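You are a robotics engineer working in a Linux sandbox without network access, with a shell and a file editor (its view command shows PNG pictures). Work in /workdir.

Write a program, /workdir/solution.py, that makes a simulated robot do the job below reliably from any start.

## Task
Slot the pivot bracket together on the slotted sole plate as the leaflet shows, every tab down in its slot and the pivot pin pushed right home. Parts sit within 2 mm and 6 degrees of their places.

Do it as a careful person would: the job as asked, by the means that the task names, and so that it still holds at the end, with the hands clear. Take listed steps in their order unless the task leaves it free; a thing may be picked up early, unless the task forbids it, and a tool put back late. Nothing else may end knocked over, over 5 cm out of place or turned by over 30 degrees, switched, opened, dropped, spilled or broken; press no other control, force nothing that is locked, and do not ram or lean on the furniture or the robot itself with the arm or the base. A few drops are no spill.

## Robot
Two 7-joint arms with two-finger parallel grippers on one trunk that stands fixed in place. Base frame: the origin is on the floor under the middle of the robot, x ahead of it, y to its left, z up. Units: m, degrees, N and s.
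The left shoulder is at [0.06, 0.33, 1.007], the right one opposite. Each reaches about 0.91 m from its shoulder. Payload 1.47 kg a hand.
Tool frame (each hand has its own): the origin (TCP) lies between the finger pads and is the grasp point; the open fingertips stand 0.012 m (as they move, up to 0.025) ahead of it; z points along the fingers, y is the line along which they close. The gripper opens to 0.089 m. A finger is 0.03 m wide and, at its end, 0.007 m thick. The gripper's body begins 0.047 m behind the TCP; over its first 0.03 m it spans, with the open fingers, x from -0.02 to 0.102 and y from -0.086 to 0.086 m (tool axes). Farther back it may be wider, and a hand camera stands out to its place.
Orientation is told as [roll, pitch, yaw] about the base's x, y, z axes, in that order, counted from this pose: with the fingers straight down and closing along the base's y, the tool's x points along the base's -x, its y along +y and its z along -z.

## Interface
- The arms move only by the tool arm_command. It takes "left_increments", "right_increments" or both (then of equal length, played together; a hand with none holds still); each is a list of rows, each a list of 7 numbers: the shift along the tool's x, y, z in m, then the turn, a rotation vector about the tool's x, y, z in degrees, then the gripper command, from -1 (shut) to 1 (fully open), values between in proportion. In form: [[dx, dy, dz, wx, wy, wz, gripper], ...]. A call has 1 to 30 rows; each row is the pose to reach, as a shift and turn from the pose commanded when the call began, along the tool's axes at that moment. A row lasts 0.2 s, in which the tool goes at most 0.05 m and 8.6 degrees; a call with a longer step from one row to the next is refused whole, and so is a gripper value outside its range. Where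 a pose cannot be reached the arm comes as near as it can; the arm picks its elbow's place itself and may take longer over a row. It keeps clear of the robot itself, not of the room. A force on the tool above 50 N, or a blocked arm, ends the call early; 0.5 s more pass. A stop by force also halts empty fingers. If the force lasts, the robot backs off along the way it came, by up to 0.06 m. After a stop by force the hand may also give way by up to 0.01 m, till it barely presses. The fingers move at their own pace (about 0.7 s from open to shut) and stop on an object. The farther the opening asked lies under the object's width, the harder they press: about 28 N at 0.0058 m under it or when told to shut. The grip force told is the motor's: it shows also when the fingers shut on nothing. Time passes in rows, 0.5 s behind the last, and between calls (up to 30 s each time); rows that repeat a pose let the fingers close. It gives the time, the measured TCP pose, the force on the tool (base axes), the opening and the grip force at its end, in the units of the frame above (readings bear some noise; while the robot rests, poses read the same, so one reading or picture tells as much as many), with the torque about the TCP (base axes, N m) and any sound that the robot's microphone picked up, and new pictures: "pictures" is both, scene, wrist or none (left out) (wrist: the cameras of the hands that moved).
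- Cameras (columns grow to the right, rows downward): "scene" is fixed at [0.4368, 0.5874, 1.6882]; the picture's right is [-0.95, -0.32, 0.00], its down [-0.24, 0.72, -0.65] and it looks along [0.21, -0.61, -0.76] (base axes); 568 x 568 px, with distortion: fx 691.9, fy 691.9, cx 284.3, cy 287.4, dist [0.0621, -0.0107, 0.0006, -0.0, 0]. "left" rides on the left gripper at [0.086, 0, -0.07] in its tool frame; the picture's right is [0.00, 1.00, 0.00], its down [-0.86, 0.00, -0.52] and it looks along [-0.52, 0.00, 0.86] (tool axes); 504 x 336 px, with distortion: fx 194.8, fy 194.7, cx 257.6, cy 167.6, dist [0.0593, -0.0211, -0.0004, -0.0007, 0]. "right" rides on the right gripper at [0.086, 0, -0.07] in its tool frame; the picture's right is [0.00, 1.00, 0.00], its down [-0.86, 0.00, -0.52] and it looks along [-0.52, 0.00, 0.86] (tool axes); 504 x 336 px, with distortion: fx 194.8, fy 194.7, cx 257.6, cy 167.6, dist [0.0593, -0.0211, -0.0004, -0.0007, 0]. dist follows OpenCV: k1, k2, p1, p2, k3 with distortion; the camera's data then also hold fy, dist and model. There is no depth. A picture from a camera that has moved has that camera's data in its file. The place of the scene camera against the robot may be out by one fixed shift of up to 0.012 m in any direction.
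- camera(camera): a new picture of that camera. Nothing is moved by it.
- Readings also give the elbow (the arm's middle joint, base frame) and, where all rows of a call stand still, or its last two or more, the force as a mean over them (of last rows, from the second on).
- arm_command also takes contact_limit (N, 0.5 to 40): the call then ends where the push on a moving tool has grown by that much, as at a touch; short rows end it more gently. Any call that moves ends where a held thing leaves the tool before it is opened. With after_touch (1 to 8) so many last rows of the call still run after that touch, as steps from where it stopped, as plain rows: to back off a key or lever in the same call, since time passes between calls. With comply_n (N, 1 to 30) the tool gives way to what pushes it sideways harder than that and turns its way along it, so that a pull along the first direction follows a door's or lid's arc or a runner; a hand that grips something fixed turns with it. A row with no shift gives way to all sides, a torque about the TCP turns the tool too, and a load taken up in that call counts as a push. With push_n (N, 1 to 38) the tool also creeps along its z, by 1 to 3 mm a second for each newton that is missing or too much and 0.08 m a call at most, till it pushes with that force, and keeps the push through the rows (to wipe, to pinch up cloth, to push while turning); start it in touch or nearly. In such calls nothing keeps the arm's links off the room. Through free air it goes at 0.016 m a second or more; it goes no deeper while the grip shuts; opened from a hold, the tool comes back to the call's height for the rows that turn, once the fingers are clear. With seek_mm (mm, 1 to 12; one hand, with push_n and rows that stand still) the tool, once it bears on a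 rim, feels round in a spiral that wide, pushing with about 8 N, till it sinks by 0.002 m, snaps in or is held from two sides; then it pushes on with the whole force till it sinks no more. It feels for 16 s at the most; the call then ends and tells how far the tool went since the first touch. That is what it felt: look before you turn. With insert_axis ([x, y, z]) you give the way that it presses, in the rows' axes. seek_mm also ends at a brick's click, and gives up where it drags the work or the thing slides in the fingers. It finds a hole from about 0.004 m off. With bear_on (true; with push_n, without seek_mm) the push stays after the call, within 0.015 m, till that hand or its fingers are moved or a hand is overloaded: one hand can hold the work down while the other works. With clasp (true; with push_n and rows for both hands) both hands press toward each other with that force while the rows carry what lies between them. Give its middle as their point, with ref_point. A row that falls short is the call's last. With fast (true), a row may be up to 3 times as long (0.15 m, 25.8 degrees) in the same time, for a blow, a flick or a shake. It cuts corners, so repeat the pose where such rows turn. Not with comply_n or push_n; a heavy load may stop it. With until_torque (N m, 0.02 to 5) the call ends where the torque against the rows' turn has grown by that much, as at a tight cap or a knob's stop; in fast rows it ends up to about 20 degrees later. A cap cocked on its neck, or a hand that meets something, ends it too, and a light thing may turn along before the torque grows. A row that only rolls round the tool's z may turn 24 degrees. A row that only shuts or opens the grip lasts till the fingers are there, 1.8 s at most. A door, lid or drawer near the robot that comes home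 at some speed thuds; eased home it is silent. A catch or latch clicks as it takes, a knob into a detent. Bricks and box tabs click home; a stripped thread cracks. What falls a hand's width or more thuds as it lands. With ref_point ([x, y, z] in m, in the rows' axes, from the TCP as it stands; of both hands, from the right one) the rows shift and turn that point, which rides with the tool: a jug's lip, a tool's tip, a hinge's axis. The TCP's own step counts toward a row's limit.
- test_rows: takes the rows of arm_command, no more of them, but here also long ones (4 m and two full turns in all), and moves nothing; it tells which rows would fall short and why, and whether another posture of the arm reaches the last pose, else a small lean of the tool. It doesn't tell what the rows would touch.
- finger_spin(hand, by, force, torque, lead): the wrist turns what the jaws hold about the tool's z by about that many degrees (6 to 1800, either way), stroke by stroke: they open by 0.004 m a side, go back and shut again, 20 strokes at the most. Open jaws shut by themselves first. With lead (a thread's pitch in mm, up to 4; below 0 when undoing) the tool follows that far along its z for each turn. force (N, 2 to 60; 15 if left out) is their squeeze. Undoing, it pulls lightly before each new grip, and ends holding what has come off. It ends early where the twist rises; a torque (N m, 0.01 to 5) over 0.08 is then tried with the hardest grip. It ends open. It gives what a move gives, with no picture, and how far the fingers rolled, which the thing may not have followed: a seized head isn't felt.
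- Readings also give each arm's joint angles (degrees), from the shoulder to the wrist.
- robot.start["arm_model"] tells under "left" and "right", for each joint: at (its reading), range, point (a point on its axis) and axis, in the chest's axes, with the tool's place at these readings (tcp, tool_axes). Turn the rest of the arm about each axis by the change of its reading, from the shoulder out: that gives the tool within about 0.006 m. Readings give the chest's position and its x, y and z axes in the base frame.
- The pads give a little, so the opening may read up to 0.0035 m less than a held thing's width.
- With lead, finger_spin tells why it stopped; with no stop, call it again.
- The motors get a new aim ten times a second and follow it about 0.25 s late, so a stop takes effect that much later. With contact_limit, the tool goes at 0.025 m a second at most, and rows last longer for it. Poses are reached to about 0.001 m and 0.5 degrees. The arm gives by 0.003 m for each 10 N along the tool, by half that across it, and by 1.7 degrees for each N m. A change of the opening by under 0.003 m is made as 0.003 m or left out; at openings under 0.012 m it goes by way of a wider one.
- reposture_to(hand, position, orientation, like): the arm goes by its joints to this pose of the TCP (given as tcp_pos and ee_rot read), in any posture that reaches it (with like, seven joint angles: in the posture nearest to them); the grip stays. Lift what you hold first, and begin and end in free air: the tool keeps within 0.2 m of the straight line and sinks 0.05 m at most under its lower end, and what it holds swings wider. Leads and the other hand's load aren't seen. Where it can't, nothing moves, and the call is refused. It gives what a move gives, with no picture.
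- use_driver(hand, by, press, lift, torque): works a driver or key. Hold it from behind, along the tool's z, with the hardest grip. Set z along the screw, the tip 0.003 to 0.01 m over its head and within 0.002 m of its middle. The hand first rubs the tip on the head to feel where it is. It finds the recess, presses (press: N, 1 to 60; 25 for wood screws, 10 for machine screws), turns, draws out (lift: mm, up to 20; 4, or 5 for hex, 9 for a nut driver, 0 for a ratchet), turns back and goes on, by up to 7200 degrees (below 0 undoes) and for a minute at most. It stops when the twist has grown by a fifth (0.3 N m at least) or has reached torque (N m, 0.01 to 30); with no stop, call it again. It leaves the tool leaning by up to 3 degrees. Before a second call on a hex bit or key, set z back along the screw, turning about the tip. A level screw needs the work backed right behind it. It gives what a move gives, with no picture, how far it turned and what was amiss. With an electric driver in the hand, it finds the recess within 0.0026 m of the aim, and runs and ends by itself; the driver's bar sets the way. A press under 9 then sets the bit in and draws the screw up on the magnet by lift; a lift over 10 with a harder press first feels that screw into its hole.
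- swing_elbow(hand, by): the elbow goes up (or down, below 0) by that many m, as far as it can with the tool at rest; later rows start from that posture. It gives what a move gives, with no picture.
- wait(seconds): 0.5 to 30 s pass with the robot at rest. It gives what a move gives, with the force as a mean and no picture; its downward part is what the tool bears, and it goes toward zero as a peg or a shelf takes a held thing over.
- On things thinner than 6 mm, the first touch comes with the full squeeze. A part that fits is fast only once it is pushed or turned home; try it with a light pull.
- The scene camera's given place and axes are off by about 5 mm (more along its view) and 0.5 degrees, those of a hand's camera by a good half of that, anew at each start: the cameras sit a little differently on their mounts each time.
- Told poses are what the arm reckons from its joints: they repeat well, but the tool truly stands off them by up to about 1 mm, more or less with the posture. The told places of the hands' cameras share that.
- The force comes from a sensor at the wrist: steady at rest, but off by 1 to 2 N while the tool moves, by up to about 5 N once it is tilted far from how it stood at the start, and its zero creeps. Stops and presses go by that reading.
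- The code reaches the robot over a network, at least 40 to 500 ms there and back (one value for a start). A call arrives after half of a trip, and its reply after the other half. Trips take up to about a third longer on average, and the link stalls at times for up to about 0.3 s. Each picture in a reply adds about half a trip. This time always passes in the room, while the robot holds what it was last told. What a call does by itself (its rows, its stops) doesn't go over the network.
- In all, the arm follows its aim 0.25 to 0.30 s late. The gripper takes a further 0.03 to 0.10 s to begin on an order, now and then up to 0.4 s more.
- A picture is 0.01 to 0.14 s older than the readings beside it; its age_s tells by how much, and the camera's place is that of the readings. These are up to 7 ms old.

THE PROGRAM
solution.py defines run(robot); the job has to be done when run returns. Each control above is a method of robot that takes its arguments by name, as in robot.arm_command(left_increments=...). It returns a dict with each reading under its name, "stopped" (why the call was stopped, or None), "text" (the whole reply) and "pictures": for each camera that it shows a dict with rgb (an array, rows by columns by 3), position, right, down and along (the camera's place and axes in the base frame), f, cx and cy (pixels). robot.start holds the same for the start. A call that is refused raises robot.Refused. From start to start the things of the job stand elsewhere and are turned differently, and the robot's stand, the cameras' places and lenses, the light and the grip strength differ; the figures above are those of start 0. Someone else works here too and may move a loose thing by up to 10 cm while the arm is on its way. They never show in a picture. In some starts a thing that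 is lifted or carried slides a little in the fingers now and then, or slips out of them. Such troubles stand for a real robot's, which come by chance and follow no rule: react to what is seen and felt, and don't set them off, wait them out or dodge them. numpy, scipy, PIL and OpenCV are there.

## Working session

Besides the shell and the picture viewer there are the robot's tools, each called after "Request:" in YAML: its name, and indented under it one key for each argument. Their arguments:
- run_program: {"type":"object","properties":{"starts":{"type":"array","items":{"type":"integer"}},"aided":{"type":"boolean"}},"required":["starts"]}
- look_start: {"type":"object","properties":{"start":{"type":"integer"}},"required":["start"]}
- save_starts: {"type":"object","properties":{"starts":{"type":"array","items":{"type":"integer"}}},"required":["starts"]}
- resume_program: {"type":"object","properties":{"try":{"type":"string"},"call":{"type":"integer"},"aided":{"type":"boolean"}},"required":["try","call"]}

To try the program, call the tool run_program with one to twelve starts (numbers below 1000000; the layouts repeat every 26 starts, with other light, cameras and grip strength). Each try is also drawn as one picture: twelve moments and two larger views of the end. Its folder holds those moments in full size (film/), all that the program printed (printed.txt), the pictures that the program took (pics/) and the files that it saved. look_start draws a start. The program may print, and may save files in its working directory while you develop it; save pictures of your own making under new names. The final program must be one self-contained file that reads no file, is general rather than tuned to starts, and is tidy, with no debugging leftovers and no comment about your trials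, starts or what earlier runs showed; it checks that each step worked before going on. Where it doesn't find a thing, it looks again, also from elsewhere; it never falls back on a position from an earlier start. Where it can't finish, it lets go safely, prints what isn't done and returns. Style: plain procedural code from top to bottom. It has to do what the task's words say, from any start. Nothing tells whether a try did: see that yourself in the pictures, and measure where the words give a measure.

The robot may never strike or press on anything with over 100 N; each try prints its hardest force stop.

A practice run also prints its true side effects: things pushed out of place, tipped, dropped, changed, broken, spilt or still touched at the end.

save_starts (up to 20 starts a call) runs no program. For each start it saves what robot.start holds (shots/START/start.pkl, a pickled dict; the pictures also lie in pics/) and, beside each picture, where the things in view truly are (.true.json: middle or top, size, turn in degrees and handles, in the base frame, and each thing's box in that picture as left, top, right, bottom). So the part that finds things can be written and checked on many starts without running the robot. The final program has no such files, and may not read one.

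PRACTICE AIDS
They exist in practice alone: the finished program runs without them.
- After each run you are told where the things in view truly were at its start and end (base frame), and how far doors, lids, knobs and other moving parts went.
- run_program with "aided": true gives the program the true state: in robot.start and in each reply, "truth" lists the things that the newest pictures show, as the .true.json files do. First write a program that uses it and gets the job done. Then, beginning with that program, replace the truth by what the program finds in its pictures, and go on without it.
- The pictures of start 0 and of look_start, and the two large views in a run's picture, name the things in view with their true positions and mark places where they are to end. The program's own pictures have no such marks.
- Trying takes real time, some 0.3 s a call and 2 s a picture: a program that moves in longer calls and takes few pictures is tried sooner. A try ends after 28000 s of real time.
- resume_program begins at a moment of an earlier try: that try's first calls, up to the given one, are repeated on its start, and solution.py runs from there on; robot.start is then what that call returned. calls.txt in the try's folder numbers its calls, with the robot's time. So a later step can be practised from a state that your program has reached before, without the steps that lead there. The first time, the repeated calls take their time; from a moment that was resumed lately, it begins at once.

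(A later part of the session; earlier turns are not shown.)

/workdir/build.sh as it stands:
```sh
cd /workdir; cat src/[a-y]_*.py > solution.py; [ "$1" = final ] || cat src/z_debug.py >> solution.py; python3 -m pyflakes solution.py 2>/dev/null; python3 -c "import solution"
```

```bash
cd /workdir; cat src/e_find.py src/f_plan.py
```

```text
# ---------------------------------------------------------------- finding the kit

BENCH_AREA = ((0.5, 0.92), (-0.58, 0.42))
LEVEL = (4, 4, 1, 0, 0, 3)
ANY_WAY = (4, 4, 4, 8, 8, 8)


def things_named(name):
    return [thing for thing in state["things"] if thing["name"] == name]


def loose(name):
    return [part for part in things_named(name) if part["seat"] is None]


def forget(thing):
    state["things"] = [other for other in state["things"] if other is not thing]


def add_thing(name, pose):
    state["things"].append(dict(name=name, pose=pose, seat=None))
    return state["things"][-1]


def put_sole(pose):
    """Notes where the sole plate is, and with it the parts that are seated on it."""
    for thing in state["things"]:
        if thing["name"] == "sole":
            thing["pose"] = pose
        elif thing["seat"] is not None:
            thing["pose"] = pose @ thing["seat"]


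def sole_pose():
    return things_named("sole")[0]["pose"]


def gaze(hand, point, distance, spin=0, out=0, aside=0):
    """A tool pose from which the camera sees the point clear of the fingers."""
    sight = MOUNT[:3, 3] + distance * unit([-0.33, 0, 0.94])
    for more in range(0, 50, 2):
        pose = tool_at(hand, point, spin, outward(hand, point, out + more, aside)) @ shift(-sight)
        if stretch(hand, pose) < LONGEST_REACH - 0.01:
            break
    return pose


def look_from(hand, pose):
    """A picture from this pose, or from above it where it is not well over all that may stand on the bench."""
    travel(hand, within_reach(hand, raised(pose, max(0, state["bench"] + 0.16 - pose[2, 3]))))
    return look(hand)


def overview(spin=0):
    """Pictures of the whole bench."""
    views = []
    for hand, spots in (("left", [(0.6, 0.3), (0.8, 0.28), (0.8, 0.08), (0.6, 0.05)]),
                        ("right", [(0.6, -0.32), (0.8, -0.33), (0.8, -0.13), (0.62, -0.1)])):
        make_way(hand)
        state["opening"][hand] = FULL_OPENING
        views += [look_from(hand, gaze(hand, (x, y, state["bench"]), 0.27, spin, 15 + abs(spin) / 3)) for x, y in spots]
    return views


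def close_views(point):
    """Three pictures of a spot from near by and from different sides."""
    hand = "left" if point[1] > 0 else "right"
    make_way(hand)
    state["opening"][hand] = FULL_OPENING
    things, points, views = others_than(), hand_points(FULL_OPENING), []
    for out, aside in ((0, 0), (35, 30), (35, -30), (50, 0), (20, 0)):
        pose = gaze(hand, point, 0.17, 0, out, aside)
        while clearance(carry(pose, points), things) < 0.025:
            pose = within_reach(hand, raised(pose, 0.01))
        if len(views) < 3 and fence_room(carry(pose, points)) > 0.02:
            travel(hand, pose)
            views.append(look(hand))
    return views


def best_fit(shape, poses, views, slack=LEVEL, others=(), reaches=(4, 2.5, 1.5)):
    fits = [fit(shape, pose, views, slack, reaches, others) for pose in poses]
    return max(fits, key=lambda found: found["match"] * min(1, found["count"] / 60))


def calibrate(views, sole):
    """Finds how the hand cameras sit on their mounts, and the sole plate's pose, from views of that plate."""
    sightings = []
    for view in views:
        found = fit(SHAPES["sole"], sole, [view], (8, 8, 8, 1, 1, 2), (9, 6, 4, 2.5, 1.5, 1.2))
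        if found["match"] > 0.5 and found["count"] > 200:
            spread = 3 * np.linalg.inv(found["information"]) + np.diag([0.35 * MM] * 3 + [0.06 * DEG] * 3) ** 2
            sightings.append((view, inverse(view["pose"]) @ found["pose"], np.linalg.cholesky(np.linalg.inv(spread)).T))
    if any(sum(view["hand"] == hand for view, _, _ in sightings) < 4 for hand in HANDS):
        return None

    def unpack(x):
        mounts = {"left": MOUNT @ twist(x[:6]), "right": MOUNT @ twist(x[6:12])}
        return mounts, flat_pose(*(sole[:3, 3] + x[12:15]), heading(sole) + x[15] / DEG)

    def misfit(x):
        mounts, plate = unpack(x)
        rows = [weight @ untwist(inverse(plate) @ view["tool"] @ mounts[view["hand"]] @ seen)
                for view, seen, weight in sightings]
        return np.concatenate(rows + [x[:12] / np.tile([3 * MM] * 3 + [0.4 * DEG] * 3, 2)])

    state["mount"], plate = unpack(least_squares(misfit, np.zeros(16), loss="soft_l1", f_scale=2, x_scale=1e-3).x)
    for view in views:
        view["pose"] = view["tool"] @ state["mount"][view["hand"]]
    return plate


def find_level(name, views, region=BENCH_AREA):
    """Finds a rack with its parts, the deck, the pin or the sole plate; None if it is not to be seen."""
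    shape = SHAPES[name] + [body for part, place in WITH_IT.get(name, ()) if part in NEEDED for body in moved(SHAPES[part], place)]
    yaws = range(0, 360 if name in ("pin", "rib rack") else 180, 2)
    others = others_than(*things_named(name))
    poses = search(PIN_PLAN if name == "pin" else SHAPES[name], views, state["bench"] + STANDS[name], region,
                   range(0, 180, 2) if name == "rib rack" else yaws, 8 if name == "pin" else 4)
    if name in ("pin", "rib rack"):
        middle = shift(-0.022 if name == "pin" else 0, 0, 0)
        poses += [pose @ middle @ turn(Z, 180) @ inverse(middle) for pose in poses]
    poses = [pose for pose in poses if all(np.linalg.norm(pose[:2, 3] - other[:2, 3]) > 0.04 for _, other in others)]
    found = best_fit(shape, poses, views, others=others) if poses else None
    return found["pose"] if found and found["match"] > 0.4 else None


def brass_share(view, pose, others):
    """How much of a boss at this pose the view shows as brass; None where it shows too little of it."""
    if "brass" not in view:
        view["brass"] = cv2.dilate(brass(view).astype(np.uint8), np.ones((3, 3), np.uint8))
    points = carry(pose, [(x * MM, y * MM, z * MM) for x, y in arc(0, 0, 10) for z in (3, 8, 13)])
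    pixels, shown = project(view, points)
    at = np.clip(np.round(pixels).astype(int), 0, np.array(view["free"].shape[::-1]) - 1)
    shown &= view["free"][at[:, 1], at[:, 0]] & ~hidden(view["pose"][:3, 3], points, others)
    return view["brass"][at[shown, 1], at[shown, 0]].mean() if shown.mean() > 0.5 else None


def find_bosses(views, others):
    """Poses of the bosses that stand on the bench, surest first."""
    level = state["bench"] + STANDS["boss"]
    spots = []
    for view in views:
        blobs = cv2.morphologyEx(brass(view).astype(np.uint8), cv2.MORPH_CLOSE, np.ones((5, 5), np.uint8))
        _, _, stats, middles = cv2.connectedComponentsWithStats(blobs)
        for spot, area in zip(on_level(view, middles, level + 0.008)[1:], stats[1:, cv2.CC_STAT_AREA]):
            size = np.sqrt(area) * np.linalg.norm(spot - view["pose"][:3, 3]) / view["f"][0]
            if 0.008 < size < 0.06 and all(low - 0.02 < v < high for v, (low, high) in zip(spot, BENCH_AREA)):
                spots.append(spot)
    found = []
    for spot in spots:
        if any(np.linalg.norm(spot[:2] - pose[:2, 3]) < 0.012 and merit > 0.35 for merit, pose in found):
            continue
        starts = [flat_pose(spot[0] + dx, spot[1] + dy, level, 0) for dx, dy in ((0, 0), (4e-3, 0), (-4e-3, 0), (0, 4e-3), (0, -4e-3))]
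        near = sorted((view for view in views if brass_share(view, starts[0], others) is not None),
                      key=lambda view: np.linalg.norm(view["pose"][:3, 3] - spot))[:5]
        if near:
            best = best_fit(SHAPES["boss"], starts, near, (6, 6, 0.5, 0, 0, 0), others)
            shares = [brass_share(view, best["pose"], others) or 0 for view in near]
            found.append((best["match"] * min(1, 1.5 * np.median(shares)), best["pose"]))
    poses = []
    for merit, pose in sorted(found, key=lambda entry: -entry[0]):
        if merit > 0.25 and all(apart(pose, other)[0] > 0.02 for other in poses):
            poses.append(pose)
    return poses


def free_seats(name):
    taken = [part["seat"] for part in things_named(name) if part["seat"] is not None]
    return [seat for seat in SEATS[name] if all(apart(seat, other)[0] > 0.01 for other in taken)]


def note_pose(part, pose):
    """Notes where a part was seen, and whether that is in one of its seats."""
    part.update(pose=pose, seat=None)
    for seat in free_seats(part["name"]):
        for twin in twins(part["name"], seat):
            distance, angle = apart(sole_pose() @ twin, pose)
            if distance < 0.0025 and angle < 9:
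                part.update(pose=sole_pose() @ twin, seat=twin)


def inspect_boss(point):
    """Looks closely at a boss that has fallen or been moved, and notes how it lies."""
    views, others = close_views(point), others_than()
    plate = sole_pose()[2, 3]
    on_plate = np.all(np.abs(carry(inverse(sole_pose()), point)[:2]) < (0.12, 0.08))
    floors = np.array([state["bench"], plate] if on_plate else [state["bench"]])
    starts = [resting_boss(np.r_[point[:2], floor], yaw, tilt)
              for floor in floors for tilt in BOSS_TILTS for yaw in range(0, 360, 30 if tilt % 180 else 360)]
    found = best_fit(SHAPES["boss"], starts, views, ANY_WAY, others, (6, 4, 2.5, 1.5, 1.2))
    pose = found["pose"]
    print("  inspect", np.round(pose[:3, 3], 3), round(tilt_of(pose)), round(found["match"], 2), found["count"])
    if found["match"] < 0.45:
        return
    tilt = min(BOSS_TILTS, key=lambda usual: abs(usual - tilt_of(pose)))
    tilt = tilt if abs(tilt - tilt_of(pose)) < 9 else tilt_of(pose)
    yaw, middle = np.arctan2(pose[1, 2], pose[0, 2]) / DEG, carry(pose, BOSS_MIDDLE)
    lowest = middle[2] - carry(resting_boss(np.zeros(3), 0, tilt), BOSS_MIDDLE)[2]
    floor = floors[np.abs(floors - lowest).argmin()]
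    pose = resting_boss(np.r_[middle[:2], floor if abs(floor - lowest) < 0.003 else lowest], yaw, tilt)
    if all(apart(pose, boss["pose"])[0] > 0.012 for boss in things_named("boss")):
        note_pose(add_thing("boss", pose), pose)


def survey():
    """Looks the bench over, calibrates the hand cameras on the sole plate and notes where everything is."""
    for hand in HANDS:
        unwind(hand)
    views = overview()
    sole = find_level("sole", views)
    if sole is None:
        raise RuntimeError("the sole plate is not to be seen")
    for hand in HANDS[::-1]:
        make_way(hand)
        views += [look_from(hand, gaze(hand, sole[:3, 3], 0.22, *way))
                  for way in ((-85, 10, -15), (-30, 35, 15), (30, 0, -20), (85, 10, 15))]
    sole = calibrate(views, sole)
    if sole is None:
        raise RuntimeError("the cameras could not be set up on the sole plate")
    state["bench"] = sole[2, 3] - STANDS["sole"]
    add_thing("sole", sole)
    for name in ("rib rack", "deck", "cheek rack", "pin"):
        pose = find_level(name, views)
        if pose is None:
            raise RuntimeError("the %s is not to be seen" % name)
        pose = levelled(pose, state["bench"] + STANDS[name])
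        add_thing(name, pose)
        for other, place in WITH_IT[name]:
            add_thing(other, pose @ place)
    for pose in find_bosses(views, others_than())[:4]:
        add_thing("boss", levelled(pose, state["bench"] + STANDS["boss"]))
    state["side_fence"] = min(thing["pose"][1, 3] - (0.19 if thing["name"] == "deck" else 0.07) for thing in state["things"])


def still_there(thing, views):
    """Whether the views show the thing where it was, or too little of it to tell."""
    found = fit(SHAPES[thing["name"]], thing["pose"], views, (2, 2, 2, 1, 1, 1), (3, 2, 1.5), others_than(thing))
    print("   still", thing["name"], round(found["match"], 2), found["count"], six(thing["pose"], found["pose"]))
    return found["count"] < 60 or found["match"] > 0.45 and apart(thing["pose"], found["pose"])[0] < 0.003


def review(spin=0):
    """Looks the bench over again after something has moved, and notes where the things are now."""
    views = overview(spin)
    sole = things_named("sole")[0]
    found = fit(SHAPES["sole"], sole["pose"], views, (10, 10, 0.3, 0, 0, 5), (9, 6, 4, 2.5, 1.5), others_than(sole))
    pose = found["pose"] if found["match"] > 0.4 else find_level("sole", views)
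    if pose is None:
        raise RuntimeError("the sole plate is not to be seen")
    put_sole(levelled(min(twins("sole", pose), key=lambda twin: apart(twin, sole["pose"])[1]), sole["pose"][2, 3]))
    for part in [thing for thing in state["things"] if thing["name"] in NEEDED and not still_there(thing, views)]:
        forget(part)
    for pose in find_bosses(views, [other for other in others_than() if other[0] is not SHAPES["boss"]]):
        bosses = things_named("boss")
        if len(bosses) < NEEDED["boss"] and all(apart(pose, boss["pose"])[0] > 0.015 for boss in bosses):
            inspect_boss(carry(pose, BOSS_MIDDLE))

# ---------------------------------------------------------------- choosing a hold

# Opening of the fingers round each part, and how far it is lifted out of its rack or held over its seat.
GAPS = {"boss": 0.036, "long rib": 0.016, "cross rib": 0.016, "deck": 0.074, "cheek": 0.016, "pin": 0.036}
LIFTS = {"boss": 0.012, "long rib": 0.02, "cross rib": 0.02, "deck": 0.012, "cheek": 0.028, "pin": 0.02}
STANDOFFS = {"boss": 0.011, "long rib": 0.011, "cross rib": 0.047, "deck": 0.011, "cheek": 0.057, "pin": 0.074}


def holds(name):
    """Tool poses in the part's frame, each with its cost; the tool leans in the plane of its pads."""
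    most = {"boss": 50, "long rib": 30, "cross rib": 10, "deck": 15, "cheek": 35, "pin": 15}[name]
    for tilt in range(0, most + 1, 5):
        sin, tan = np.sin(tilt * DEG), np.tan(tilt * DEG)
        x, z, along = {"boss": (0, 2.5 + (15 - tilt / 5) * sin, tilt / 5),
                       "long rib": (12 * tan, 14 + 15 * sin, 0),
                       "cross rib": (10 * tan, 19 + 15 * sin, 0),
                       "deck": (0, -12 - 5 * sin, 0),
                       "cheek": (14 * tan, 14 + 15 * sin, 0),
                       "pin": (18.5, -14, 0)}[name]
        yield (at_mm(x, 0, z, 180 * (name == "pin")) @ DOWN @ turn(Y, tilt)
               @ shift(along * MM, 0, -finger_tip(THICKNESS[name]))), (tilt / 25) ** 2


def before_seat(name, goal, distance):
    """The part's pose so far short of its goal: the pin goes in along its axis, all else from above."""
    return goal @ shift(distance * (X if name == "pin" else Z))


def arm_cost(hand, tools):
    spin = abs(lean_and_spin(hand, tools[0])[1])
    spare = LONGEST_REACH - max(stretch(hand, tool) for tool in tools)
    if spin > 150 or spare < 0:
        return np.inf
    return (spin / 130) ** 4 + (spin / 200) ** 2 + 2 * max(0, 1 - spare / 0.04) ** 2


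def room_cost(tool, gap, things):
    points = carry(tool, hand_points(gap))
    room = min(fence_room(points), *(clearance(points + up * Z, things) for up in (0, 0.015, 0.03, 0.05)))
    return np.inf if room < 0.0012 else 2 * max(0, 1 - room / 0.006) ** 2


def cheapest(hand, name, poses, hold, way_out, things):
    """Of these poses of a part, the one in which the hand holds it most easily: (cost, index)."""
    costs = [arm_cost(hand, [pose @ hold, way_out(pose) @ hold]) for pose in poses]
    best = (np.inf, 0)
    for k in np.argsort(costs):
        if costs[k] < best[0]:
            best = min(best, (costs[k] + room_cost(poses[k] @ hold, GAPS[name], things), k))
    return best


def best_goal(hand, part, hold, goals):
    """The easiest of these goals for a part held this way: (cost, its pose there)."""
    name = part["name"]
    goals = [twin for goal in goals for twin in twins(name, goal)]
    cost, k = cheapest(hand, name, goals, hold, lambda pose: before_seat(name, pose, STANDOFFS[name]), others_than(part))
    return cost, goals[k]


def ways_to(part, goals):
    """For each goal, the easiest way to bring the part there, or None."""
    name, best = part["name"], [None] * len(goals)
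    poses = twins(name, part["pose"])
    for (hold, cost), hand in itertools.product(holds(name), HANDS):
        bounds = np.array([way["cost"] if way else np.inf for way in best])
        if cost < max(bounds):
            more, k = cheapest(hand, name, poses, hold, lambda pose: raised(pose, LIFTS[name]), others_than(part))
            for n in np.flatnonzero(cost + more < bounds):
                last, goal = best_goal(hand, part, hold, [goals[n]])
                if cost + more + last < bounds[n]:
                    best[n] = dict(cost=cost + more + last, part=part, hand=hand, hold=hold, pose=poses[k], goal=goal)
    return best


def easiest(ways):
    return min(filter(None, ways), key=lambda way: way["cost"], default=None)


def next_way(name):
    """Which part of this kind goes where next. The seats are shared out so that no part is left with too hard a one."""
    goals = [sole_pose() @ seat for seat in free_seats(name)]
    ways = [ways_to(part, goals) for part in loose(name)]
    costs = np.array([[way["cost"] ** 2 if way else 1e4 for way in row] for row in ways]).reshape(len(ways), len(goals))
    return easiest(ways[row][col] for row, col in zip(*linear_sum_assignment(costs)))


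def free_spots(boss, allowed=lambda spot: True):
    """The nearest spots on the bench with room to set the boss down and to take it again."""
    others = others_than(boss)
    spots = [np.array([x, y, state["bench"]]) for x in np.arange(0.55, 0.76, 0.02)
             for y in sole_pose()[1, 3] + np.arange(-0.26, 0.27, 0.02)]
    spots.sort(key=lambda spot: np.linalg.norm(spot - boss["pose"][:3, 3]) + 0.5 * spot[0])
    return list(itertools.islice((spot for spot in spots if allowed(spot) and spot[1] > state["side_fence"] + 0.12
                                  and clearance(spot + np.outer([0.005, 0.02], Z), others, 0.04, floor=False) > 0.035), 4))


def standing_way(boss):
    """The easiest way to stand a fallen boss on the bench or else to lay it so that this can be done next, or None."""
    tilt, others, spots = tilt_of(boss["pose"]), others_than(boss), free_spots(boss)
    poses = twins("boss", boss["pose"]) if tilt > 179 else [boss["pose"]]
    for new_tilt in (0, 90):
        best = None
        for lean, flip, hand in itertools.product(sorted(range(-55, 56, 5), key=abs), (0, 180), HANDS):
            leans = np.array([lean, lean - tilt + new_tilt])
            heights = np.array([carry(resting_boss(np.zeros(3), 0, either), BOSS_MIDDLE)[2] for either in (tilt, new_tilt)])
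            depth = min(0.007, *((heights - 0.0018 - 0.015 * np.abs(np.sin(leans * DEG))) / np.cos(leans * DEG)))
            cost = np.square(leans / 40).sum()
            if np.abs(leans).max() > 55 or depth < -0.003 or best and cost > best["cost"]:
                continue
            hold = (shift(BOSS_MIDDLE) @ turn(Y, lean - tilt) @ turn(Z, flip) @ DOWN
                    @ shift(0, 0, depth - finger_tip(THICKNESS["boss"])))
            more, k = cheapest(hand, "boss", poses, hold, lambda pose: raised(pose, LIFTS["boss"]), others)
            if more < np.inf and spots:
                goals = [resting_boss(spot, bearing(hand, spot) + yaw, new_tilt) for spot in spots
                         for yaw in (range(90, 271, 15) if new_tilt else range(0, 360, 15))]
                last, n = cheapest(hand, "boss", goals, hold, lambda pose: raised(pose, LIFTS["boss"]), others)
                if cost + more + last < (best["cost"] if best else np.inf):
                    best = dict(cost=cost + more + last, part=boss, hand=hand, hold=hold, pose=poses[k], goal=goals[n])
        if best:
            return best
    return None
```

```bash
cd /workdir; cat src/g_handle.py src/h_plate.py src/y_main.py src/z_debug.py
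```

```text
# ---------------------------------------------------------------- picking up and putting in

UNITS = np.array([MM, MM, MM, DEG, DEG, DEG])
STIFFNESS = np.array([4, 4, 4, 0.8, 0.8, 0.8])         # of the arm, in N per mm and N m per degree
BEARABLE = np.array([3.5, 3.5, 3.5, 0.3, 0.3, 0.3])    # N and N m that do not yet shift the sole plate
# The quick and the slow sweep that find a part's slots: which of its six freedoms, and by how many mm or degrees.
SWEEPS = {"boss": ((0, 1.3), (1, 1.3)), "long rib": ((1, 1), (5, 0.6)), "cross rib": ((1, 1), (5, 0.7)),
          "deck": ((1, 1), (5, 0.6)), "cheek": ((3, 1.3), (5, 1.2)), "pin": ((0, 1.5), (1, 1.5))}


def held_pose(hand):
    return tool_pose(hand) @ state["held"][hand][1]


def squared(in_hand):
    """A part's pose in the tool frame once the pads have centred and squared it."""
    x, y = unit(in_hand[:3, 0] * [1, 0, 1]), np.sign(in_hand[1, 1]) * Y
    return frame(np.array([x, y, np.cross(x, y)]).T, in_hand[:3, 3] * [1, 0, 1])


def take(way):
    """Goes over the part, makes sure that it is still there, and grips it."""
    part, hand, hold = way["part"], way["hand"], way["hold"]
    name, pose = part["name"], way["pose"]
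    print("   == " + name, hand, np.round(pose[:3, 3], 3), "tilt", round(180 - tilt_of(hold)), "to", np.round(way["goal"][:3, 3], 3))
    make_way(hand)
    state["opening"][hand] = FULL_OPENING
    if hand == "right":
        park(hand)
    travel(hand, within_reach(hand, raised(pose @ hold, 0.05)))
    level = frame(turn(Z, heading(pose) if tilt_of(pose) < 1 else 0)[:3, :3], pose[:3, 3])
    found = fit(moved(SHAPES[name], inverse(level) @ pose), level, [look(hand)], (3, 3, 0.7, 0, 0, 0 if name == "boss" else 2),
                (4, 2.5, 1.5, 1.2), others_than(part))
    print("   part fit", name, round(found["match"], 2), found["count"], six(level, found["pose"]))
    state["doubtful"] = part
    if found["match"] < 0.5:
        raise RuntimeError("the %s is not where it was" % name)
    part["pose"] = levelled(found["pose"], level[2, 3]) @ inverse(level) @ pose
    grasp = part["pose"] @ hold
    state["opening"][hand] = GAPS[name]
    move(hand, [raised(grasp, 0.035)] * 2)
    if follow(hand, [grasp], contact_limit=6):
        raise RuntimeError("the fingers met something on their way to the " + name)
    set_fingers({hand: 0})
    if abs(finger_gap(hand) - THICKNESS[name]) > 0.002:
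        raise RuntimeError("the fingers missed the " + name)
    state["held"][hand] = (part, squared(inverse(tool_pose(hand)) @ part["pose"]))


def let_go(hand):
    part, _ = state["held"].pop(hand)
    set_fingers({hand: GAPS[part["name"]]})
    move(hand, [within_reach(hand, raised(tool_pose(hand), 0.045))], step=0.015)


def wrench_on(hand):
    return np.array([state["reading"][hand + "_force"], state["reading"][hand + "_torque"]])


def feel_in(hand, goal, way_out, tare, patience):
    """Works the held part to its goal in short steps, led by the force; whether it got there.

    Poses are kept as offsets from the goal, in mm and degrees, with z along the way out. While the
    part sinks it gives way to what touches it; where it bears on a rim it is swept to and fro.
    """
    part, in_hand = state["held"][hand]
    out = way_out @ goal[:3, :3]
    lean = turn(Y, np.arctan2(out[0], out[2]) / DEG)
    goal, in_hand = goal @ lean, in_hand @ lean
    quick, slow = np.zeros((2, 6))
    (first, quick[first]), (second, slow[second]) = SWEEPS[part["name"]]
    unswept = (quick == 0) & (slow == 0) & (np.arange(6) < 2)
    aim = untwist(inverse(goal) @ tool_pose(hand) @ in_hand) / UNITS
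    middle, level, stuck = np.zeros(6), np.inf, 0
    while True:
        now = untwist(inverse(goal) @ tool_pose(hand) @ in_hand) / UNITS
        force, torque = (wrench_on(hand) - tare) @ goal[:3, :3]
        push = np.r_[force, torque + np.cross(carry(inverse(goal), tool_pose(hand)[:3, 3]) - now[:3] * MM, force)]
        level, stuck = (now[2], 0) if now[2] < level - 0.4 else (level, stuck + 1)
        print("      feel", stuck, np.round(now, 1), np.round(push[:3], 1), np.round(push[3:], 2))
        deep = now[2] < 2.2
        home = deep and stuck > 0 and push[2] > 4.5
        over = home or stuck > patience or now[2] < -6
        wanted, limit = middle, BEARABLE.copy()
        if over:
            limit[:] = 0
        elif stuck > 2 and not deep:
            size, phase = min(0.7 + stuck / 50, 1.8), 2 * np.pi * (stuck - 2)
            wanted = middle + size * (quick * np.sin(phase / 13) + slow * np.sin(phase / 47))
        elif np.linalg.norm(force) > 1.3:
            limit[:2] = 0
            middle[unswept] = now[unswept]
        new = aim + np.clip(0.7 * (wanted - now), (push - limit) / STIFFNESS, (push + limit) / STIFFNESS)
        press = 0.5 if over else 7 if deep or stuck % 13 == 2 else 3.2
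        new[2] = aim[2] + (push[2] - press) / 2.5 if stuck or over else now[2] - 3
        stopped = send({hand: [goal @ twist(new * UNITS) @ inverse(in_hand)]}, goal @ twist(aim * UNITS) @ inverse(in_hand))
        if stopped:
            raise RuntimeError("the %s could not be put in (%s)" % (part["name"], stopped.split(";")[0]))
        if over:
            return home
        aim = new


def set_down(hand, goal, lift):
    """Carries the held part to a place on the bench or in its rack and leaves it there."""
    part, in_hand = state["held"][hand]
    carry_to(hand, raised(goal, LIFTS[part["name"]]) @ inverse(in_hand), lift)
    feel_in(hand, goal, Z, wrench_on(hand), 20)
    part["pose"] = goal
    let_go(hand)


def fit_work(view):
    """The pose in which a close view shows the sole plate with all that is seated on it."""
    built = [thing for thing in state["things"] if thing["name"] == "sole" or thing["seat"] is not None]
    shape = [body for thing in built for body in moved(SHAPES[thing["name"]], inverse(sole_pose()) @ thing["pose"])]
    others = others_than(*built) + [(SHAPES[part["name"]], held_pose(hand)) for hand, (part, _) in state["held"].items()]
    found = fit(shape, sole_pose(), [view], (6, 6, 1, 0.1, 0.1, 3), (5, 3, 2, 1.5, 1.2), others)
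    print("   sole fit", round(found["match"], 2), found["count"], six(sole_pose(), found["pose"]))
    if found["match"] < 0.4:
        raise RuntimeError("the sole plate is not where it was")
    return found["pose"]


def side_view(hand):
    """A picture of the held part's face by the other hand's camera, or None where that hand has no room."""
    watcher, pose = other_hand(hand), held_pose(hand)
    face = pose[:3, 0 if state["held"][hand][0]["name"] == "boss" else 1]
    busy = cKDTree(carry(tool_pose(hand), moving_points(hand)))
    things, points = others_than(), hand_points(FULL_OPENING)
    options = []
    for distance, out, swing_by in itertools.product((0.24, 0.3), (70, 60, 50), (0, 20, -20, 40, -40)):
        tool = shift(pose[:3, 3]) @ turn(Z, swing_by) @ shift(-pose[:3, 3]) @ gaze(watcher, pose[:3, 3], distance, 0, out)
        placed = carry(tool, points)
        if (stretch(watcher, tool) < LONGEST_REACH and clearance(placed, things) > 0.02
                and fence_room(placed) > 0.06 and busy.query(placed[::3])[0].min() > 0.06):
            sight = unit(pose[:3, 3] - (tool @ MOUNT)[:3, 3])
            options.append((min(abs(sight @ face), 0.55) - distance - abs(swing_by) / 400, tool))
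    if not options:
        return None
    state["opening"][watcher] = FULL_OPENING
    travel(watcher, max(options, key=lambda option: option[0])[1])
    view = look(watcher)
    mask_lumps(view, tool_pose(hand), gripper_lumps(finger_gap(hand)))
    park(watcher)
    view["pose"] = sole_pose() @ inverse(fit_work(view)) @ view["pose"]
    return view


def measure_hold(hand):
    """Finds out from two sides how the part sits in the fingers, as it may have slid."""
    part, pose = state["held"][hand][0], held_pose(hand)
    views = [view for view in (side_view(hand), look(hand)) if view]
    starts = [pose @ shift(0, 0, -down) @ turn(Y, tilt) for down in (0, 0.005, 0.01) for tilt in (0, 6, -6)]
    found = best_fit(SHAPES[part["name"]], starts, views, (6, 0.5, 6, 0.2, 6, 0.3), others_than())
    print("  side fit", part["name"], len(views), round(found["match"], 2), found["count"], six(pose, found["pose"]))
    if found["match"] > 0.4:
        state["held"][hand] = (part, inverse(tool_pose(hand)) @ found["pose"])


def put_in(hand, goal):
    """Carries the held part to its seat, feels it home, lets go and checks that it sits."""
    part, in_hand = state["held"][hand]
    name, seat = part["name"], inverse(sole_pose()) @ goal
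    carry_to(hand, before_seat(name, goal, STANDOFFS[name]) @ inverse(in_hand), LIFTS[name])
    view, tare = look(hand), wrench_on(hand)
    held = fit(SHAPES[name], held_pose(hand), [view], (3, 1, 3, 0.2, 3, 0.3), (6, 4, 2.5, 1.5, 1.2))
    print("   held fit", name, round(held["match"], 2), held["count"], six(held_pose(hand), held["pose"]))
    seen = inverse(tool_pose(hand)) @ held["pose"]
    state["held"][hand] = (part, shift(0, seen[1, 3] - in_hand[1, 3], 0) @ in_hand)
    put_sole(levelled(fit_work(view), sole_pose()[2, 3]))
    goal = sole_pose() @ seat
    way_out = before_seat(name, goal, 1)[:3, 3] - goal[:3, 3]
    t0 = state["reading"]["t"]
    if not feel_in(hand, goal, way_out, tare, 18):
        measure_hold(hand)
        if not feel_in(hand, goal, way_out, tare, 70):
            move(hand, [shift(way_out * (STANDOFFS[name] - (held_pose(hand) - goal)[:3, 3] @ way_out)) @ tool_pose(hand)], 0.003)
            raise RuntimeError("the %s would not go in" % name)
    print("   in", name, hand, "%.0f s" % (state["reading"]["t"] - t0), six(goal, held_pose(hand)))
    part.update(pose=goal, seat=seat)
    let_go(hand)
    slack = (4, 0.5, 0.5, 0.5, 2, 2) if name == "pin" else (0.5, 0.5, 4, 2, 2, 0.5)
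    found = fit(SHAPES[name], goal, [look(hand)], slack, (5, 3, 2, 1.5, 1.2), others_than(part))
    print("   seat fit", name, round(found["match"], 2), found["count"], six(goal, found["pose"]))
    if found["match"] < 0.45 or (found["pose"] - goal)[:3, 3] @ way_out > 0.003:
        raise RuntimeError("the %s does not seem to sit right" % name)


# ---------------------------------------------------------------- drawing the plate within reach

PLATE_RIM = np.array([(x, y, z) for x in range(-110, 111, 10) for y in range(-70, 71, 10) for z in (-3, 14)
                      if abs(x) == 110 or abs(y) == 70]) * MM
FINGER_CORNER = DOWN @ turn(Y, 40) @ shift(0.015, 0, -finger_tip(0))


def pick_options(part):
    """(cost, hand, hold) for each way in which an arm reaches the part, easiest first."""
    name = part["name"]
    options = [(cost + min(arm_cost(hand, [pose @ hold, raised(pose, LIFTS[name]) @ hold]) for pose in twins(name, part["pose"])),
                hand, hold) for hand in HANDS for hold, cost in holds(name)]
    return sorted((option for option in options if option[0] < np.inf), key=lambda option: option[0])


def building_cost(sole, options):
    """How hard the arms would find it to fill the seats of a plate that lies so."""
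    total = 0
    for name, parts in options.items():
        costs = np.full((len(parts), len(SEATS[name])), 50.0)
        for row, col in np.ndindex(costs.shape):
            for cost, hand, hold in parts[row]:
                for pose in twins(name, sole @ SEATS[name][col]) if cost < costs[row, col] else ():
                    tools = [pose @ hold, before_seat(name, pose, STANDOFFS[name]) @ hold]
                    costs[row, col] = min(costs[row, col], cost + 1.5 * arm_cost(hand, tools))
        total += costs[linear_sum_assignment(costs)].sum()
    return total


def in_the_way(route, point):
    """Whether a boss at this point would be touched by the plate."""
    return any(np.linalg.norm(np.maximum(np.abs(carry(inverse(pose), point)[:2]) - (0.11, 0.07), 0)) < 0.019 for pose in route)


def plate_routes():
    """Ways to slide the plate toward the robot, as lists of poses, the best first; staying put is one of them."""
    start, yaw = sole_pose()[:3, 3], heading(sole_pose())
    bosses = things_named("boss")
    fixed = others_than(*bosses, *things_named("sole"))
    options = {name: [pick_options(part) for part in things_named(name)] for name in NEEDED if name != "boss"}
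    routes = []
    for dx, dy, swing_by in itertools.product(np.arange(0, 0.6 - start[0], -0.02), np.arange(-0.03, 0.07, 0.03), (0, 20, -20)):
        route = [flat_pose(start[0] + dx * s, start[1] + dy * s, start[2], yaw + swing_by * s) for s in np.linspace(0, 1, 7)]
        effort = np.hypot(dx, dy) / 0.08 + abs(swing_by) / 40
        if effort > 0.01:
            rooms = [clearance(carry(pose, PLATE_RIM), fixed, floor=False) for pose in route[::2]]
            if min(rooms) < min(0.012, rooms[0] - 0.001) or rooms[-1] < 0.02 or carry(route[-1], PLATE_RIM)[:, 0].min() < 0.51:
                continue
            effort += 0.5 + 0.7 * sum(in_the_way(route, boss["pose"][:3, 3]) for boss in bosses)
        routes.append((effort + building_cost(route[-1], options), route))
    return [route for _, route in sorted(routes, key=lambda entry: entry[0])]


def finger_paths(route):
    """Poses for both hands that draw the plate along the route by two of its corner holes, or None."""
    things = others_than(*things_named("sole"), *things_named("boss"))
    choices = {hand: [] for hand in HANDS}
    for hand, seat, spin in itertools.product(HANDS, SEATS["boss"], (0, 25, -25)):
        holes = [(pose @ seat)[:3, 3] for pose in route]
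        tools = [flat_pose(*hole, bearing(hand, hole) + spin) @ FINGER_CORNER for hole in holes]
        cost = arm_cost(hand, tools) + abs(spin) / 50 + 3 * holes[0][0]
        if cost < np.inf:
            choices[hand].append((cost + max(room_cost(raised(tool, 0.002), 0, things) for tool in tools[::3]), tools))
    points = hand_points(0)[::3]
    for left, right in sorted(itertools.product(*choices.values()), key=lambda pair: pair[0][0] + pair[1][0]):
        pairs = list(zip(left[1], right[1]))[::3]
        if left[0] + right[0] < np.inf and all(
                a[1, 3] - b[1, 3] > 0.07 and cKDTree(carry(a, points)).query(carry(b, points))[0].min() > 0.035 for a, b in pairs):
            return {"left": left[1], "right": right[1]}
    return None


def slide_plate(route, paths):
    for hand in HANDS:
        park(hand)
    for hand in HANDS:
        state["opening"][hand] = 0
        travel(hand, raised(paths[hand][0], 0.015))
        follow(hand, [raised(paths[hand][0], -0.009)], contact_limit=4)
        if tool_pose(hand)[2, 3] > paths[hand][0][2, 3] - 0.0012:
            raise RuntimeError("a fingertip did not find its hole in the sole plate")
    offsets = {hand: shift(tool_pose(hand)[:3, 3] - paths[hand][0][:3, 3] - 0.004 * Z) for hand in HANDS}
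    stopped = send({hand: [offsets[hand] @ between(a, b, share) for a, b in zip(tools, tools[1:]) for share in (0.25, 0.5, 0.75, 1)]
                    for hand, tools in paths.items()})
    behind = np.mean([tool_pose(hand)[:2, 3] - (offsets[hand] @ paths[hand][-1])[:2, 3] for hand in HANDS], 0)
    put_sole(shift(*behind, 0) @ route[-1])
    send({hand: [raised(tool_pose(hand), up) for up in (0.01, 0.025, 0.05)] for hand in HANDS})
    if stopped:
        raise RuntimeError("the sole plate stuck")


def set_aside(boss, route):
    """Stands a boss where the plate will not sweep."""
    spots = free_spots(boss, lambda spot: not any(in_the_way(route, spot + 0.012 * way) for way in (X, -X, Y, -Y)))
    way = easiest(ways_to(boss, [resting_boss(spot, 0, 0) for spot in spots]))
    if way is None:
        raise RuntimeError("a boss lies in the sole plate's way")
    take(way)
    set_down(way["hand"], way["goal"], LIFTS["boss"])


def bring_plate_near():
    """Slides the bare plate to where the arms can build on it; it is not slid with parts on it, as it may jolt."""
    for route in plate_routes()[:12]:
        if np.allclose(route[0], route[-1]):
            return
        paths = finger_paths(route)
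        if paths:
            for boss in things_named("boss"):
                if in_the_way(route, boss["pose"][:3, 3]):
                    set_aside(boss, route)
            slide_plate(route, paths)
            return review()
    raise RuntimeError("there is no room to slide the sole plate within reach")


# ---------------------------------------------------------------- the job

def still_to_do():
    """The names of the parts that are not seated yet, one for each part, in the leaflet's order."""
    return [name for name, count in NEEDED.items()
            for _ in range(count - sum(part["seat"] is not None for part in things_named(name)))]


def free_hands():
    """Puts back what is still held and lifts the fingers clear."""
    for hand in HANDS:
        if hand in state["held"]:
            part = state["held"][hand][0]
            if finger_gap(hand) > THICKNESS[part["name"]] / 2:
                set_down(hand, part["pose"], 0.002)
            else:
                del state["held"][hand]
        if tool_pose(hand)[2, 3] < state["bench"] + 0.13:
            if finger_gap(hand) > 0.002:
                set_fingers({hand: min(finger_gap(hand) + 0.008, FULL_OPENING)})
            move(hand, [within_reach(hand, raised(tool_pose(hand), 0.06))], step=0.015)


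def look_again():
    """Finds out how things stand after a mishap."""
    part = state.pop("doubtful", None)
    if part is not None and part["name"] == "boss":
        forget(part)
    for spin in (0, -45, 45):
        review(spin)
        missing = [name for name, count in NEEDED.items() if len(things_named(name)) < count]
        if not missing:
            return
    raise RuntimeError("a %s is not to be seen" % missing[0])


def next_step():
    fallen = [boss for boss in loose("boss") if tilt_of(boss["pose"]) > 1]
    if fallen:
        way = standing_way(fallen[0])
        if way is None:
            raise RuntimeError("a fallen boss is out of reach")
        take(way)
        set_down(way["hand"], way["goal"], LIFTS["boss"])
    elif not state.get("plate near"):
        bring_plate_near()
        state["plate near"] = True
    else:
        name = still_to_do()[0]
        way = next_way(name)
        if way is None:
            raise RuntimeError("a %s is out of reach" % name)
        take(way)
        put_in(way["hand"], way["goal"])
    state.pop("doubtful", None)


def build(mishaps=0):
    unsure = False
    while still_to_do() and mishaps < 4:
        try:
            if unsure:
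                free_hands()
                look_again()
                unsure = False
            next_step()
        except RuntimeError as trouble:
            print("TROUBLE", state["reading"]["t"], trouble)
            unsure, mishaps = True, mishaps + (4 if "to be seen" in str(trouble) else 2 if "reach" in str(trouble) else 1)
    free_hands()
    for hand in HANDS:
        park(hand)
    print("not done:", still_to_do())


def run(robot):
    begin(robot)
    survey()
    build()

# ---- development only
import pickle as _pk, time as _tm
_LOG = []
_send0, _look0 = send, look
_print0 = print
_F = []
def _dbg(*a):
    if not _F: _F.append(open("log.txt", "w"))
    _print0(*a, file=_F[0], flush=True)
def print(*a):
    _dbg(*a)
    if not str(a[0]).startswith("   "): _print0(*a)
np.set_printoptions(suppress=True, linewidth=200)
def send(paths, aim=None, **o):
    r = _send0(paths, aim, **o); R = state["reading"]
    for h, p in paths.items() if aim is None or r else ():
        e = (tool_pose(h)[:3, 3] - p[-1][:3, 3]) * 1e3
        _dbg("      %6.1f %s n%d %s e%s a%.1f F%s T%s w%.1f q7 %d el%.2f s%.3f %s %s" % (R["t"], h[0], len(p), np.round(p[-1][:3, 3], 3), np.round(e, 1), apart(tool_pose(h), p[-1])[1], R[h + "_force"], R[h + "_torque"], R[h + "_gripper_width"] * 1e3,
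              R[h + "_joint angles"][6], R[h + "_elbow"][1], stretch(h, p[-1]), {k: v for k, v in o.items() if k in ("contact_limit", "push_n", "seek_mm", "comply_n")} or "", (r or "")[:150]))
    for k in R:
        if not k.startswith(("left_", "right_", "chest")) and k not in ("t", "text", "stopped", "pictures", "truth") and "joints allow" not in k + str(R[k]) and "so far" not in k: _dbg("         >>", k, str(R[k])[:300])
    return r
def look(hand):
    v = _look0(hand)
    d = {k: v[k] for k in ("pose", "tool", "hand", "f", "c", "dist")}
    d.update(rgb=v["rgb"].astype(np.uint8), t=state["reading"]["t"], gap=finger_gap(hand), bench=state["bench"], things=[dict(t, **{"in hand": any(t is p for p, _ in state["held"].values())}) for t in state["things"]],
             opening=dict(state["opening"]), held={h: (p["name"], q) for h, (p, q) in state["held"].items()}, truth=_TRUTH[0])
    _dbg("      look #%d %s" % (len(_LOG), hand)); _LOG.append(0)
    with open("views.pkl", "ab") as f: _pk.dump(d, f)
    return v
_TRUTH = [None]
_begin0 = begin
def begin(robot):
    _begin0(robot)
    cam = robot.camera
    def camera(**k):
        r = cam(**k); _TRUTH[0] = r.get("truth"); return r
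    try: robot.camera = camera
    except Exception as e: _dbg("no wrap", e)
```

```bash
cd /workdir; cat dev.py t8.py mkres.py; ls runs; nproc; free -g
```

```text
import numpy as np, cv2, json, pickle
def loadpic(png):
    d=json.load(open(png[:-4]+'.json'))
    for k in ('position','right','down','along','dist'): d[k]=np.array(d[k],float)
    d['rgb']=cv2.imread(png)[:,:,::-1].copy()
    return d
def KR(p):
    K=np.array([[p['f'],0,p['cx']],[0,p.get('fy',p['f']),p['cy']],[0,0,1]])
    R=np.array([p['right'],p['down'],p['along']],float)
    u,_,vt=np.linalg.svd(R)
    return K,u@vt
def proj(p,P):
    K,R=KR(p); P=np.asarray(P,float); sh=P.shape[:-1]
    Q=(P.reshape(-1,3)-p['position'])@R.T
    x,y=Q[:,0]/Q[:,2],Q[:,1]/Q[:,2]; k1,k2,p1,p2,k3=p['dist']; r2=x*x+y*y
    g=1+k1*r2+k2*r2*r2+k3*r2**3
    xd=x*g+2*p1*x*y+p2*(r2+2*x*x); yd=y*g+p1*(r2+2*y*y)+2*p2*x*y
    return np.stack([K[0,0]*xd+K[0,2],K[1,1]*yd+K[1,2]],-1).reshape(sh+(2,))
def rays(p,uv):
    K,R=KR(p)
    n=cv2.undistortPointsIter(np.asarray(uv,float).reshape(-1,1,2),K,p['dist'],None,None,(3,50,1e-10)).reshape(-1,2)
    d=np.c_[n,np.ones(len(n))]@R
    return d/np.linalg.norm(d,axis=1)[:,None]
def onz(p,uv,z):
    d=rays(p,uv); return p['position']+d*((z-p['position'][2])/d[:,2])[:,None]
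def rect(p,o,ex,ey,w,h,res):
    u,v=np.meshgrid((np.arange(int(w/res))+.5)*res-w/2,(np.arange(int(h/res))+.5)*res-h/2)
    P=np.asarray(o)+u[...,None]*np.asarray(ex)+v[...,None]*np.asarray(ey)
    m=proj(p,P).astype(np.float32)
    return cv2.remap(p['rgb'],m[...,0],m[...,1],cv2.INTER_CUBIC)
def save(n,im): cv2.imwrite(n,np.ascontiguousarray(im[:,:,::-1]) if im.ndim==3 else im)
def load(*names):
    import glob,types
    m=types.ModuleType('sol'); src=''.join(open(f).read() for f in sorted(glob.glob('/workdir/src/*.py')) if not names or f.split('/')[-1][0] in names)
    open('/tmp/_all.py','w').write(src); exec(compile(src,'/tmp/_all.py','exec'),m.__dict__); return m
def overlay(m,view,things,k=3,mask=False,others=()):
    im=view['rgb'].astype(np.uint8).copy()
    if mask: im[~view['free']]=im[~view['free']]//2+np.array([0,0,100],np.uint8)
    im=cv2.resize(im,None,fx=k,fy=k,interpolation=cv2.INTER_CUBIC)
    for i,(shape,pose) in enumerate(things):
        P,T=m.visible_edges(view,shape,pose,[t for j,t in enumerate(things) if j!=i]+list(others))
        if len(P):
            for u,v in m.project(view,m.carry(pose,P))[0]: cv2.circle(im,(int(((u+.5)*k-.5)*16),int(((v+.5)*k-.5)*16)),16,(0,255,0),-1,cv2.LINE_AA,4)
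    return im
np.set_printoptions(precision=2,suppress=True,linewidth=170)
def views_of(m,run):
    out=[]
    with open(f'/workdir/runs/{run}/views.pkl','rb') as f:
        while True:
            try: d=pickle.load(f)
            except EOFError: break
            d['rgb']=d['rgb'].astype(np.float32); d['tone']=16*np.sqrt(d['rgb']+12); d['free']=np.ones(d['rgb'].shape[:2],bool); m.mask_lumps(d,d['tool'],m.gripper_lumps(d['gap'])[:7]); out.append(d)
    return out
class Fake:
    def __init__(s,n): s.start=pickle.load(open(f'/workdir/shots/{n%26}/start.pkl','rb'))
def truth(n): return json.load(open(f'/workdir/shots/{n%26}/pics/000_scene.true.json'))['things']

def fake_world(m,n):
    """state from the truth of layout n"""
    m.begin(Fake(n)); T=truth(n); S=m.state
    g=lambda nm:[t for t in T if t['name']==nm]
    t=g('slotted sole plate')[0]; m.add_thing('sole',m.flat_pose(*t['centre'][:2],0.746,t['yaw']))
    d=g('narrow deck plate')[0]; o=d['centre'][1]+0.29
    for name,pose in (('rib rack',m.flat_pose(.685,.195+o,.74,-90)),('deck',m.flat_pose(.67,-.29+o,.762,-90)),('cheek rack',m.flat_pose(.765,-.29+o,.74,-90)),('pin',m.flat_pose(.584,-.312+o,.764,-90))):
        m.add_thing(name,pose)
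        for p,pl in m.WITH_IT[name]: m.add_thing(p,pose@pl)
    for t in g('threaded weld boss'): m.add_thing('boss',m.flat_pose(*t['centre'][:2],0.745,0))
    S['side_fence']=min(t['pose'][1,3]-(0.19 if t['name']=='deck' else 0.07) for t in S['things'])
    return o
CENTRE={'boss':(0,0,5),'long rib':(0,0,20),'cross rib':(0,0,17.5),'deck':(0,0,3),'cheek':(0,0,3),'pin':(-20.75,0,0),'sole':(0,0,-3)}
def true_near(v,name,p):
    c=[t for t in v['truth'] or [] if name in t['name'] and 'stop' not in t['name']]
    return min(c,key=lambda t:np.linalg.norm(np.array(t['centre'])-p)) if c else None
def held_errors(m,V):
    for k,v in enumerate(V):
        for h,(n,q) in v['held'].items():
            if h!=v['hand']: continue
            P=v['tool']@q; c=m.carry(P,np.array(CENTRE[n])*1e-3); t=true_near(v,n,c)
            S=[x for x in v['things'] if x['name']=='sole'][0]['pose']; cs=m.carry(S,np.array(CENTRE['sole'])*1e-3); ts=true_near(v,'sole',cs)
            if t: print(k,round(v['t']),n,h,'true-est',(np.array(t['centre'])-c)@P[:3,:3]*1e3,'tilt',t.get('tilt'),'| sole',(np.array(ts['centre'])-cs)*1e3 if ts else None)
from dev import *
import time
m=load(*"abcdefghy")
# carry planner and righting planner timing on a fake world
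fake_world(m,3); S=m.state
m.put_sole(m.flat_pose(.66,-.024,.746,89))
for b,p in zip(m.things_named('boss'),((.571,-.2),(.821,.052),(.54,.189),(.54,.129))): b['pose']=m.flat_pose(*p,.745,0)
import copy
for name,c in m.NEEDED.items():
    for _ in range(c):
        t=time.time(); w=m.next_way(name); t1=time.time()
        h=w['hand']; S['held'][h]=(w['part'],m.inverse(w['hold'])); S['opening'][h]=0; S['reading'][h+'_gripper_width']=m.THICKNESS[name]
        a=m.raised(w['pose'],m.LIFTS[name])@w['hold']; b=m.before_seat(name,w['goal'],m.STANDOFFS[name])@w['hold']
        L=m.carrying_legs(h,a,b); t2=time.time()
        print(name,h,w['pose'][:2,3],w['goal'][:2,3],'cost %.1f tilt %d'%(w['cost'],180-m.tilt_of(w['hold'])),'rise %.0f/%.0f'%((L[0][0][2,3]-a[2,3])*1e3,(L[-1][-1][2,3]-b[2,3])*1e3),'via',L[0][-1][:2,3],len(L),'%.1f %.1f s'%(t1-t,t2-t1))
        S['held'].clear(); w['part'].update(pose=w['goal'],seat=m.inverse(m.sole_pose())@w['goal'])
fake_world(m,3); m.put_sole(m.flat_pose(.66,-.024,.746,89))
b=m.things_named('boss')[0]
for p in ((.556,-.16,.74),(.79,-.1,.74),(.66,0,.746)):
  for tilt in (42,90,180):
    out=[]
    for yaw in range(0,360,60 if tilt<180 else 360):
        b['pose']=m.resting_boss(np.array(p),yaw,tilt); t=time.time(); w=m.standing_way(b)
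        out.append('--' if w is None else '%s%d:%.1f'%(w['hand'][0],m.tilt_of(w['goal']),w['cost']))
    print(p,tilt,out,'%.1f s'%(time.time()-t))
"""usage: mkres.py RUN LOOK snippet.py  -> solution.py that restores the state of that look and runs snippet's run2()"""
import sys,pickle,base64,os,numpy as np
run,k=sys.argv[1],int(sys.argv[2])
V=[]
with open(f'/workdir/runs/{run}/views.pkl','rb') as f:
    while True:
        try: V.append(pickle.load(f))
        except EOFError: break
v=V[k]; mount={}
for w in V[:k+1]: mount[w['hand']]=np.linalg.inv(w['tool'])@w['pose']
for w in V[16:]: mount[w['hand']]=np.linalg.inv(w['tool'])@w['pose']
n=int(run.split('start')[1])
st=pickle.load(open(f'/workdir/shots/{n%26}/start.pkl','rb'))
S=dict(things=v['things'],bench=v['bench'],mount=mount,held=v['held'],arm_model=st['arm_model'],opening=v.get('opening'),extra=v.get('extra',{}))
os.system('sh /workdir/build.sh')
open('/workdir/solution.py','a').write('''
import base64
_S=_pk.loads(base64.b64decode(%r))
def run(robot):
    robot.start.setdefault("arm_model", _S["arm_model"]); robot.start.setdefault("chest position", [0,0,1.007])
    for h in HANDS:
        if h+"_tcp_pos" not in robot.start: robot.start.update(robot.wait(seconds=0.5))
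    begin(robot)
    state.update(things=_S["things"], bench=_S["bench"], mount=_S["mount"], **_S["extra"])
    state["side_fence"] = min(thing["pose"][1, 3] - (0.19 if thing["name"] == "deck" else 0.07) for thing in state["things"])
    for h in HANDS: state["opening"][h] = _S["opening"][h] if _S["opening"] else finger_gap(h)
    for h,(n,q) in _S["held"].items():
        c=[t for t in things_named(n) if t["seat"] is None]
        state["held"][h]=(next((t for t in c if t.get("in hand")), c[0]),q); state["opening"][h]=0
    run2()
'''%base64.b64encode(pickle.dumps(S))+open(sys.argv[3]).read())
t=v['t']; best=None
for line in open(f'/workdir/runs/{run}/calls.txt'):
    p=line.split()
    if 'camera' in line and p and p[0].rstrip(':.').isdigit():
        print(line.strip()[:90]) if any(abs(float(x)-t)<2.5 for x in __import__('re').findall(r'\d+\.\d+',line)[:1]) else None
002_start1
004_start1
005_start18
006_start11
006_start21
007_start21
008_start2
009_start0
010_start0
011_start0
012_start0
013_start0
014_start0
015_start0
016_start0
016_start5
017_start0
018_start1
019_start0
020_start0
021_start0
022_start3
022_start5
023_start3
023_start5
024_start0
024_start1
024_start10
024_start11
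024_start12
024_start13
024_start14
024_start15
024_start4
024_start6
024_start7
024_start9
025_start6
026_start6
027_start6
028_start6
029_start6
030_start6
2
               total        used        free      shared  buff/cache   available
Mem:               3           0           3           0           0           3
Swap:              0           0           0
```

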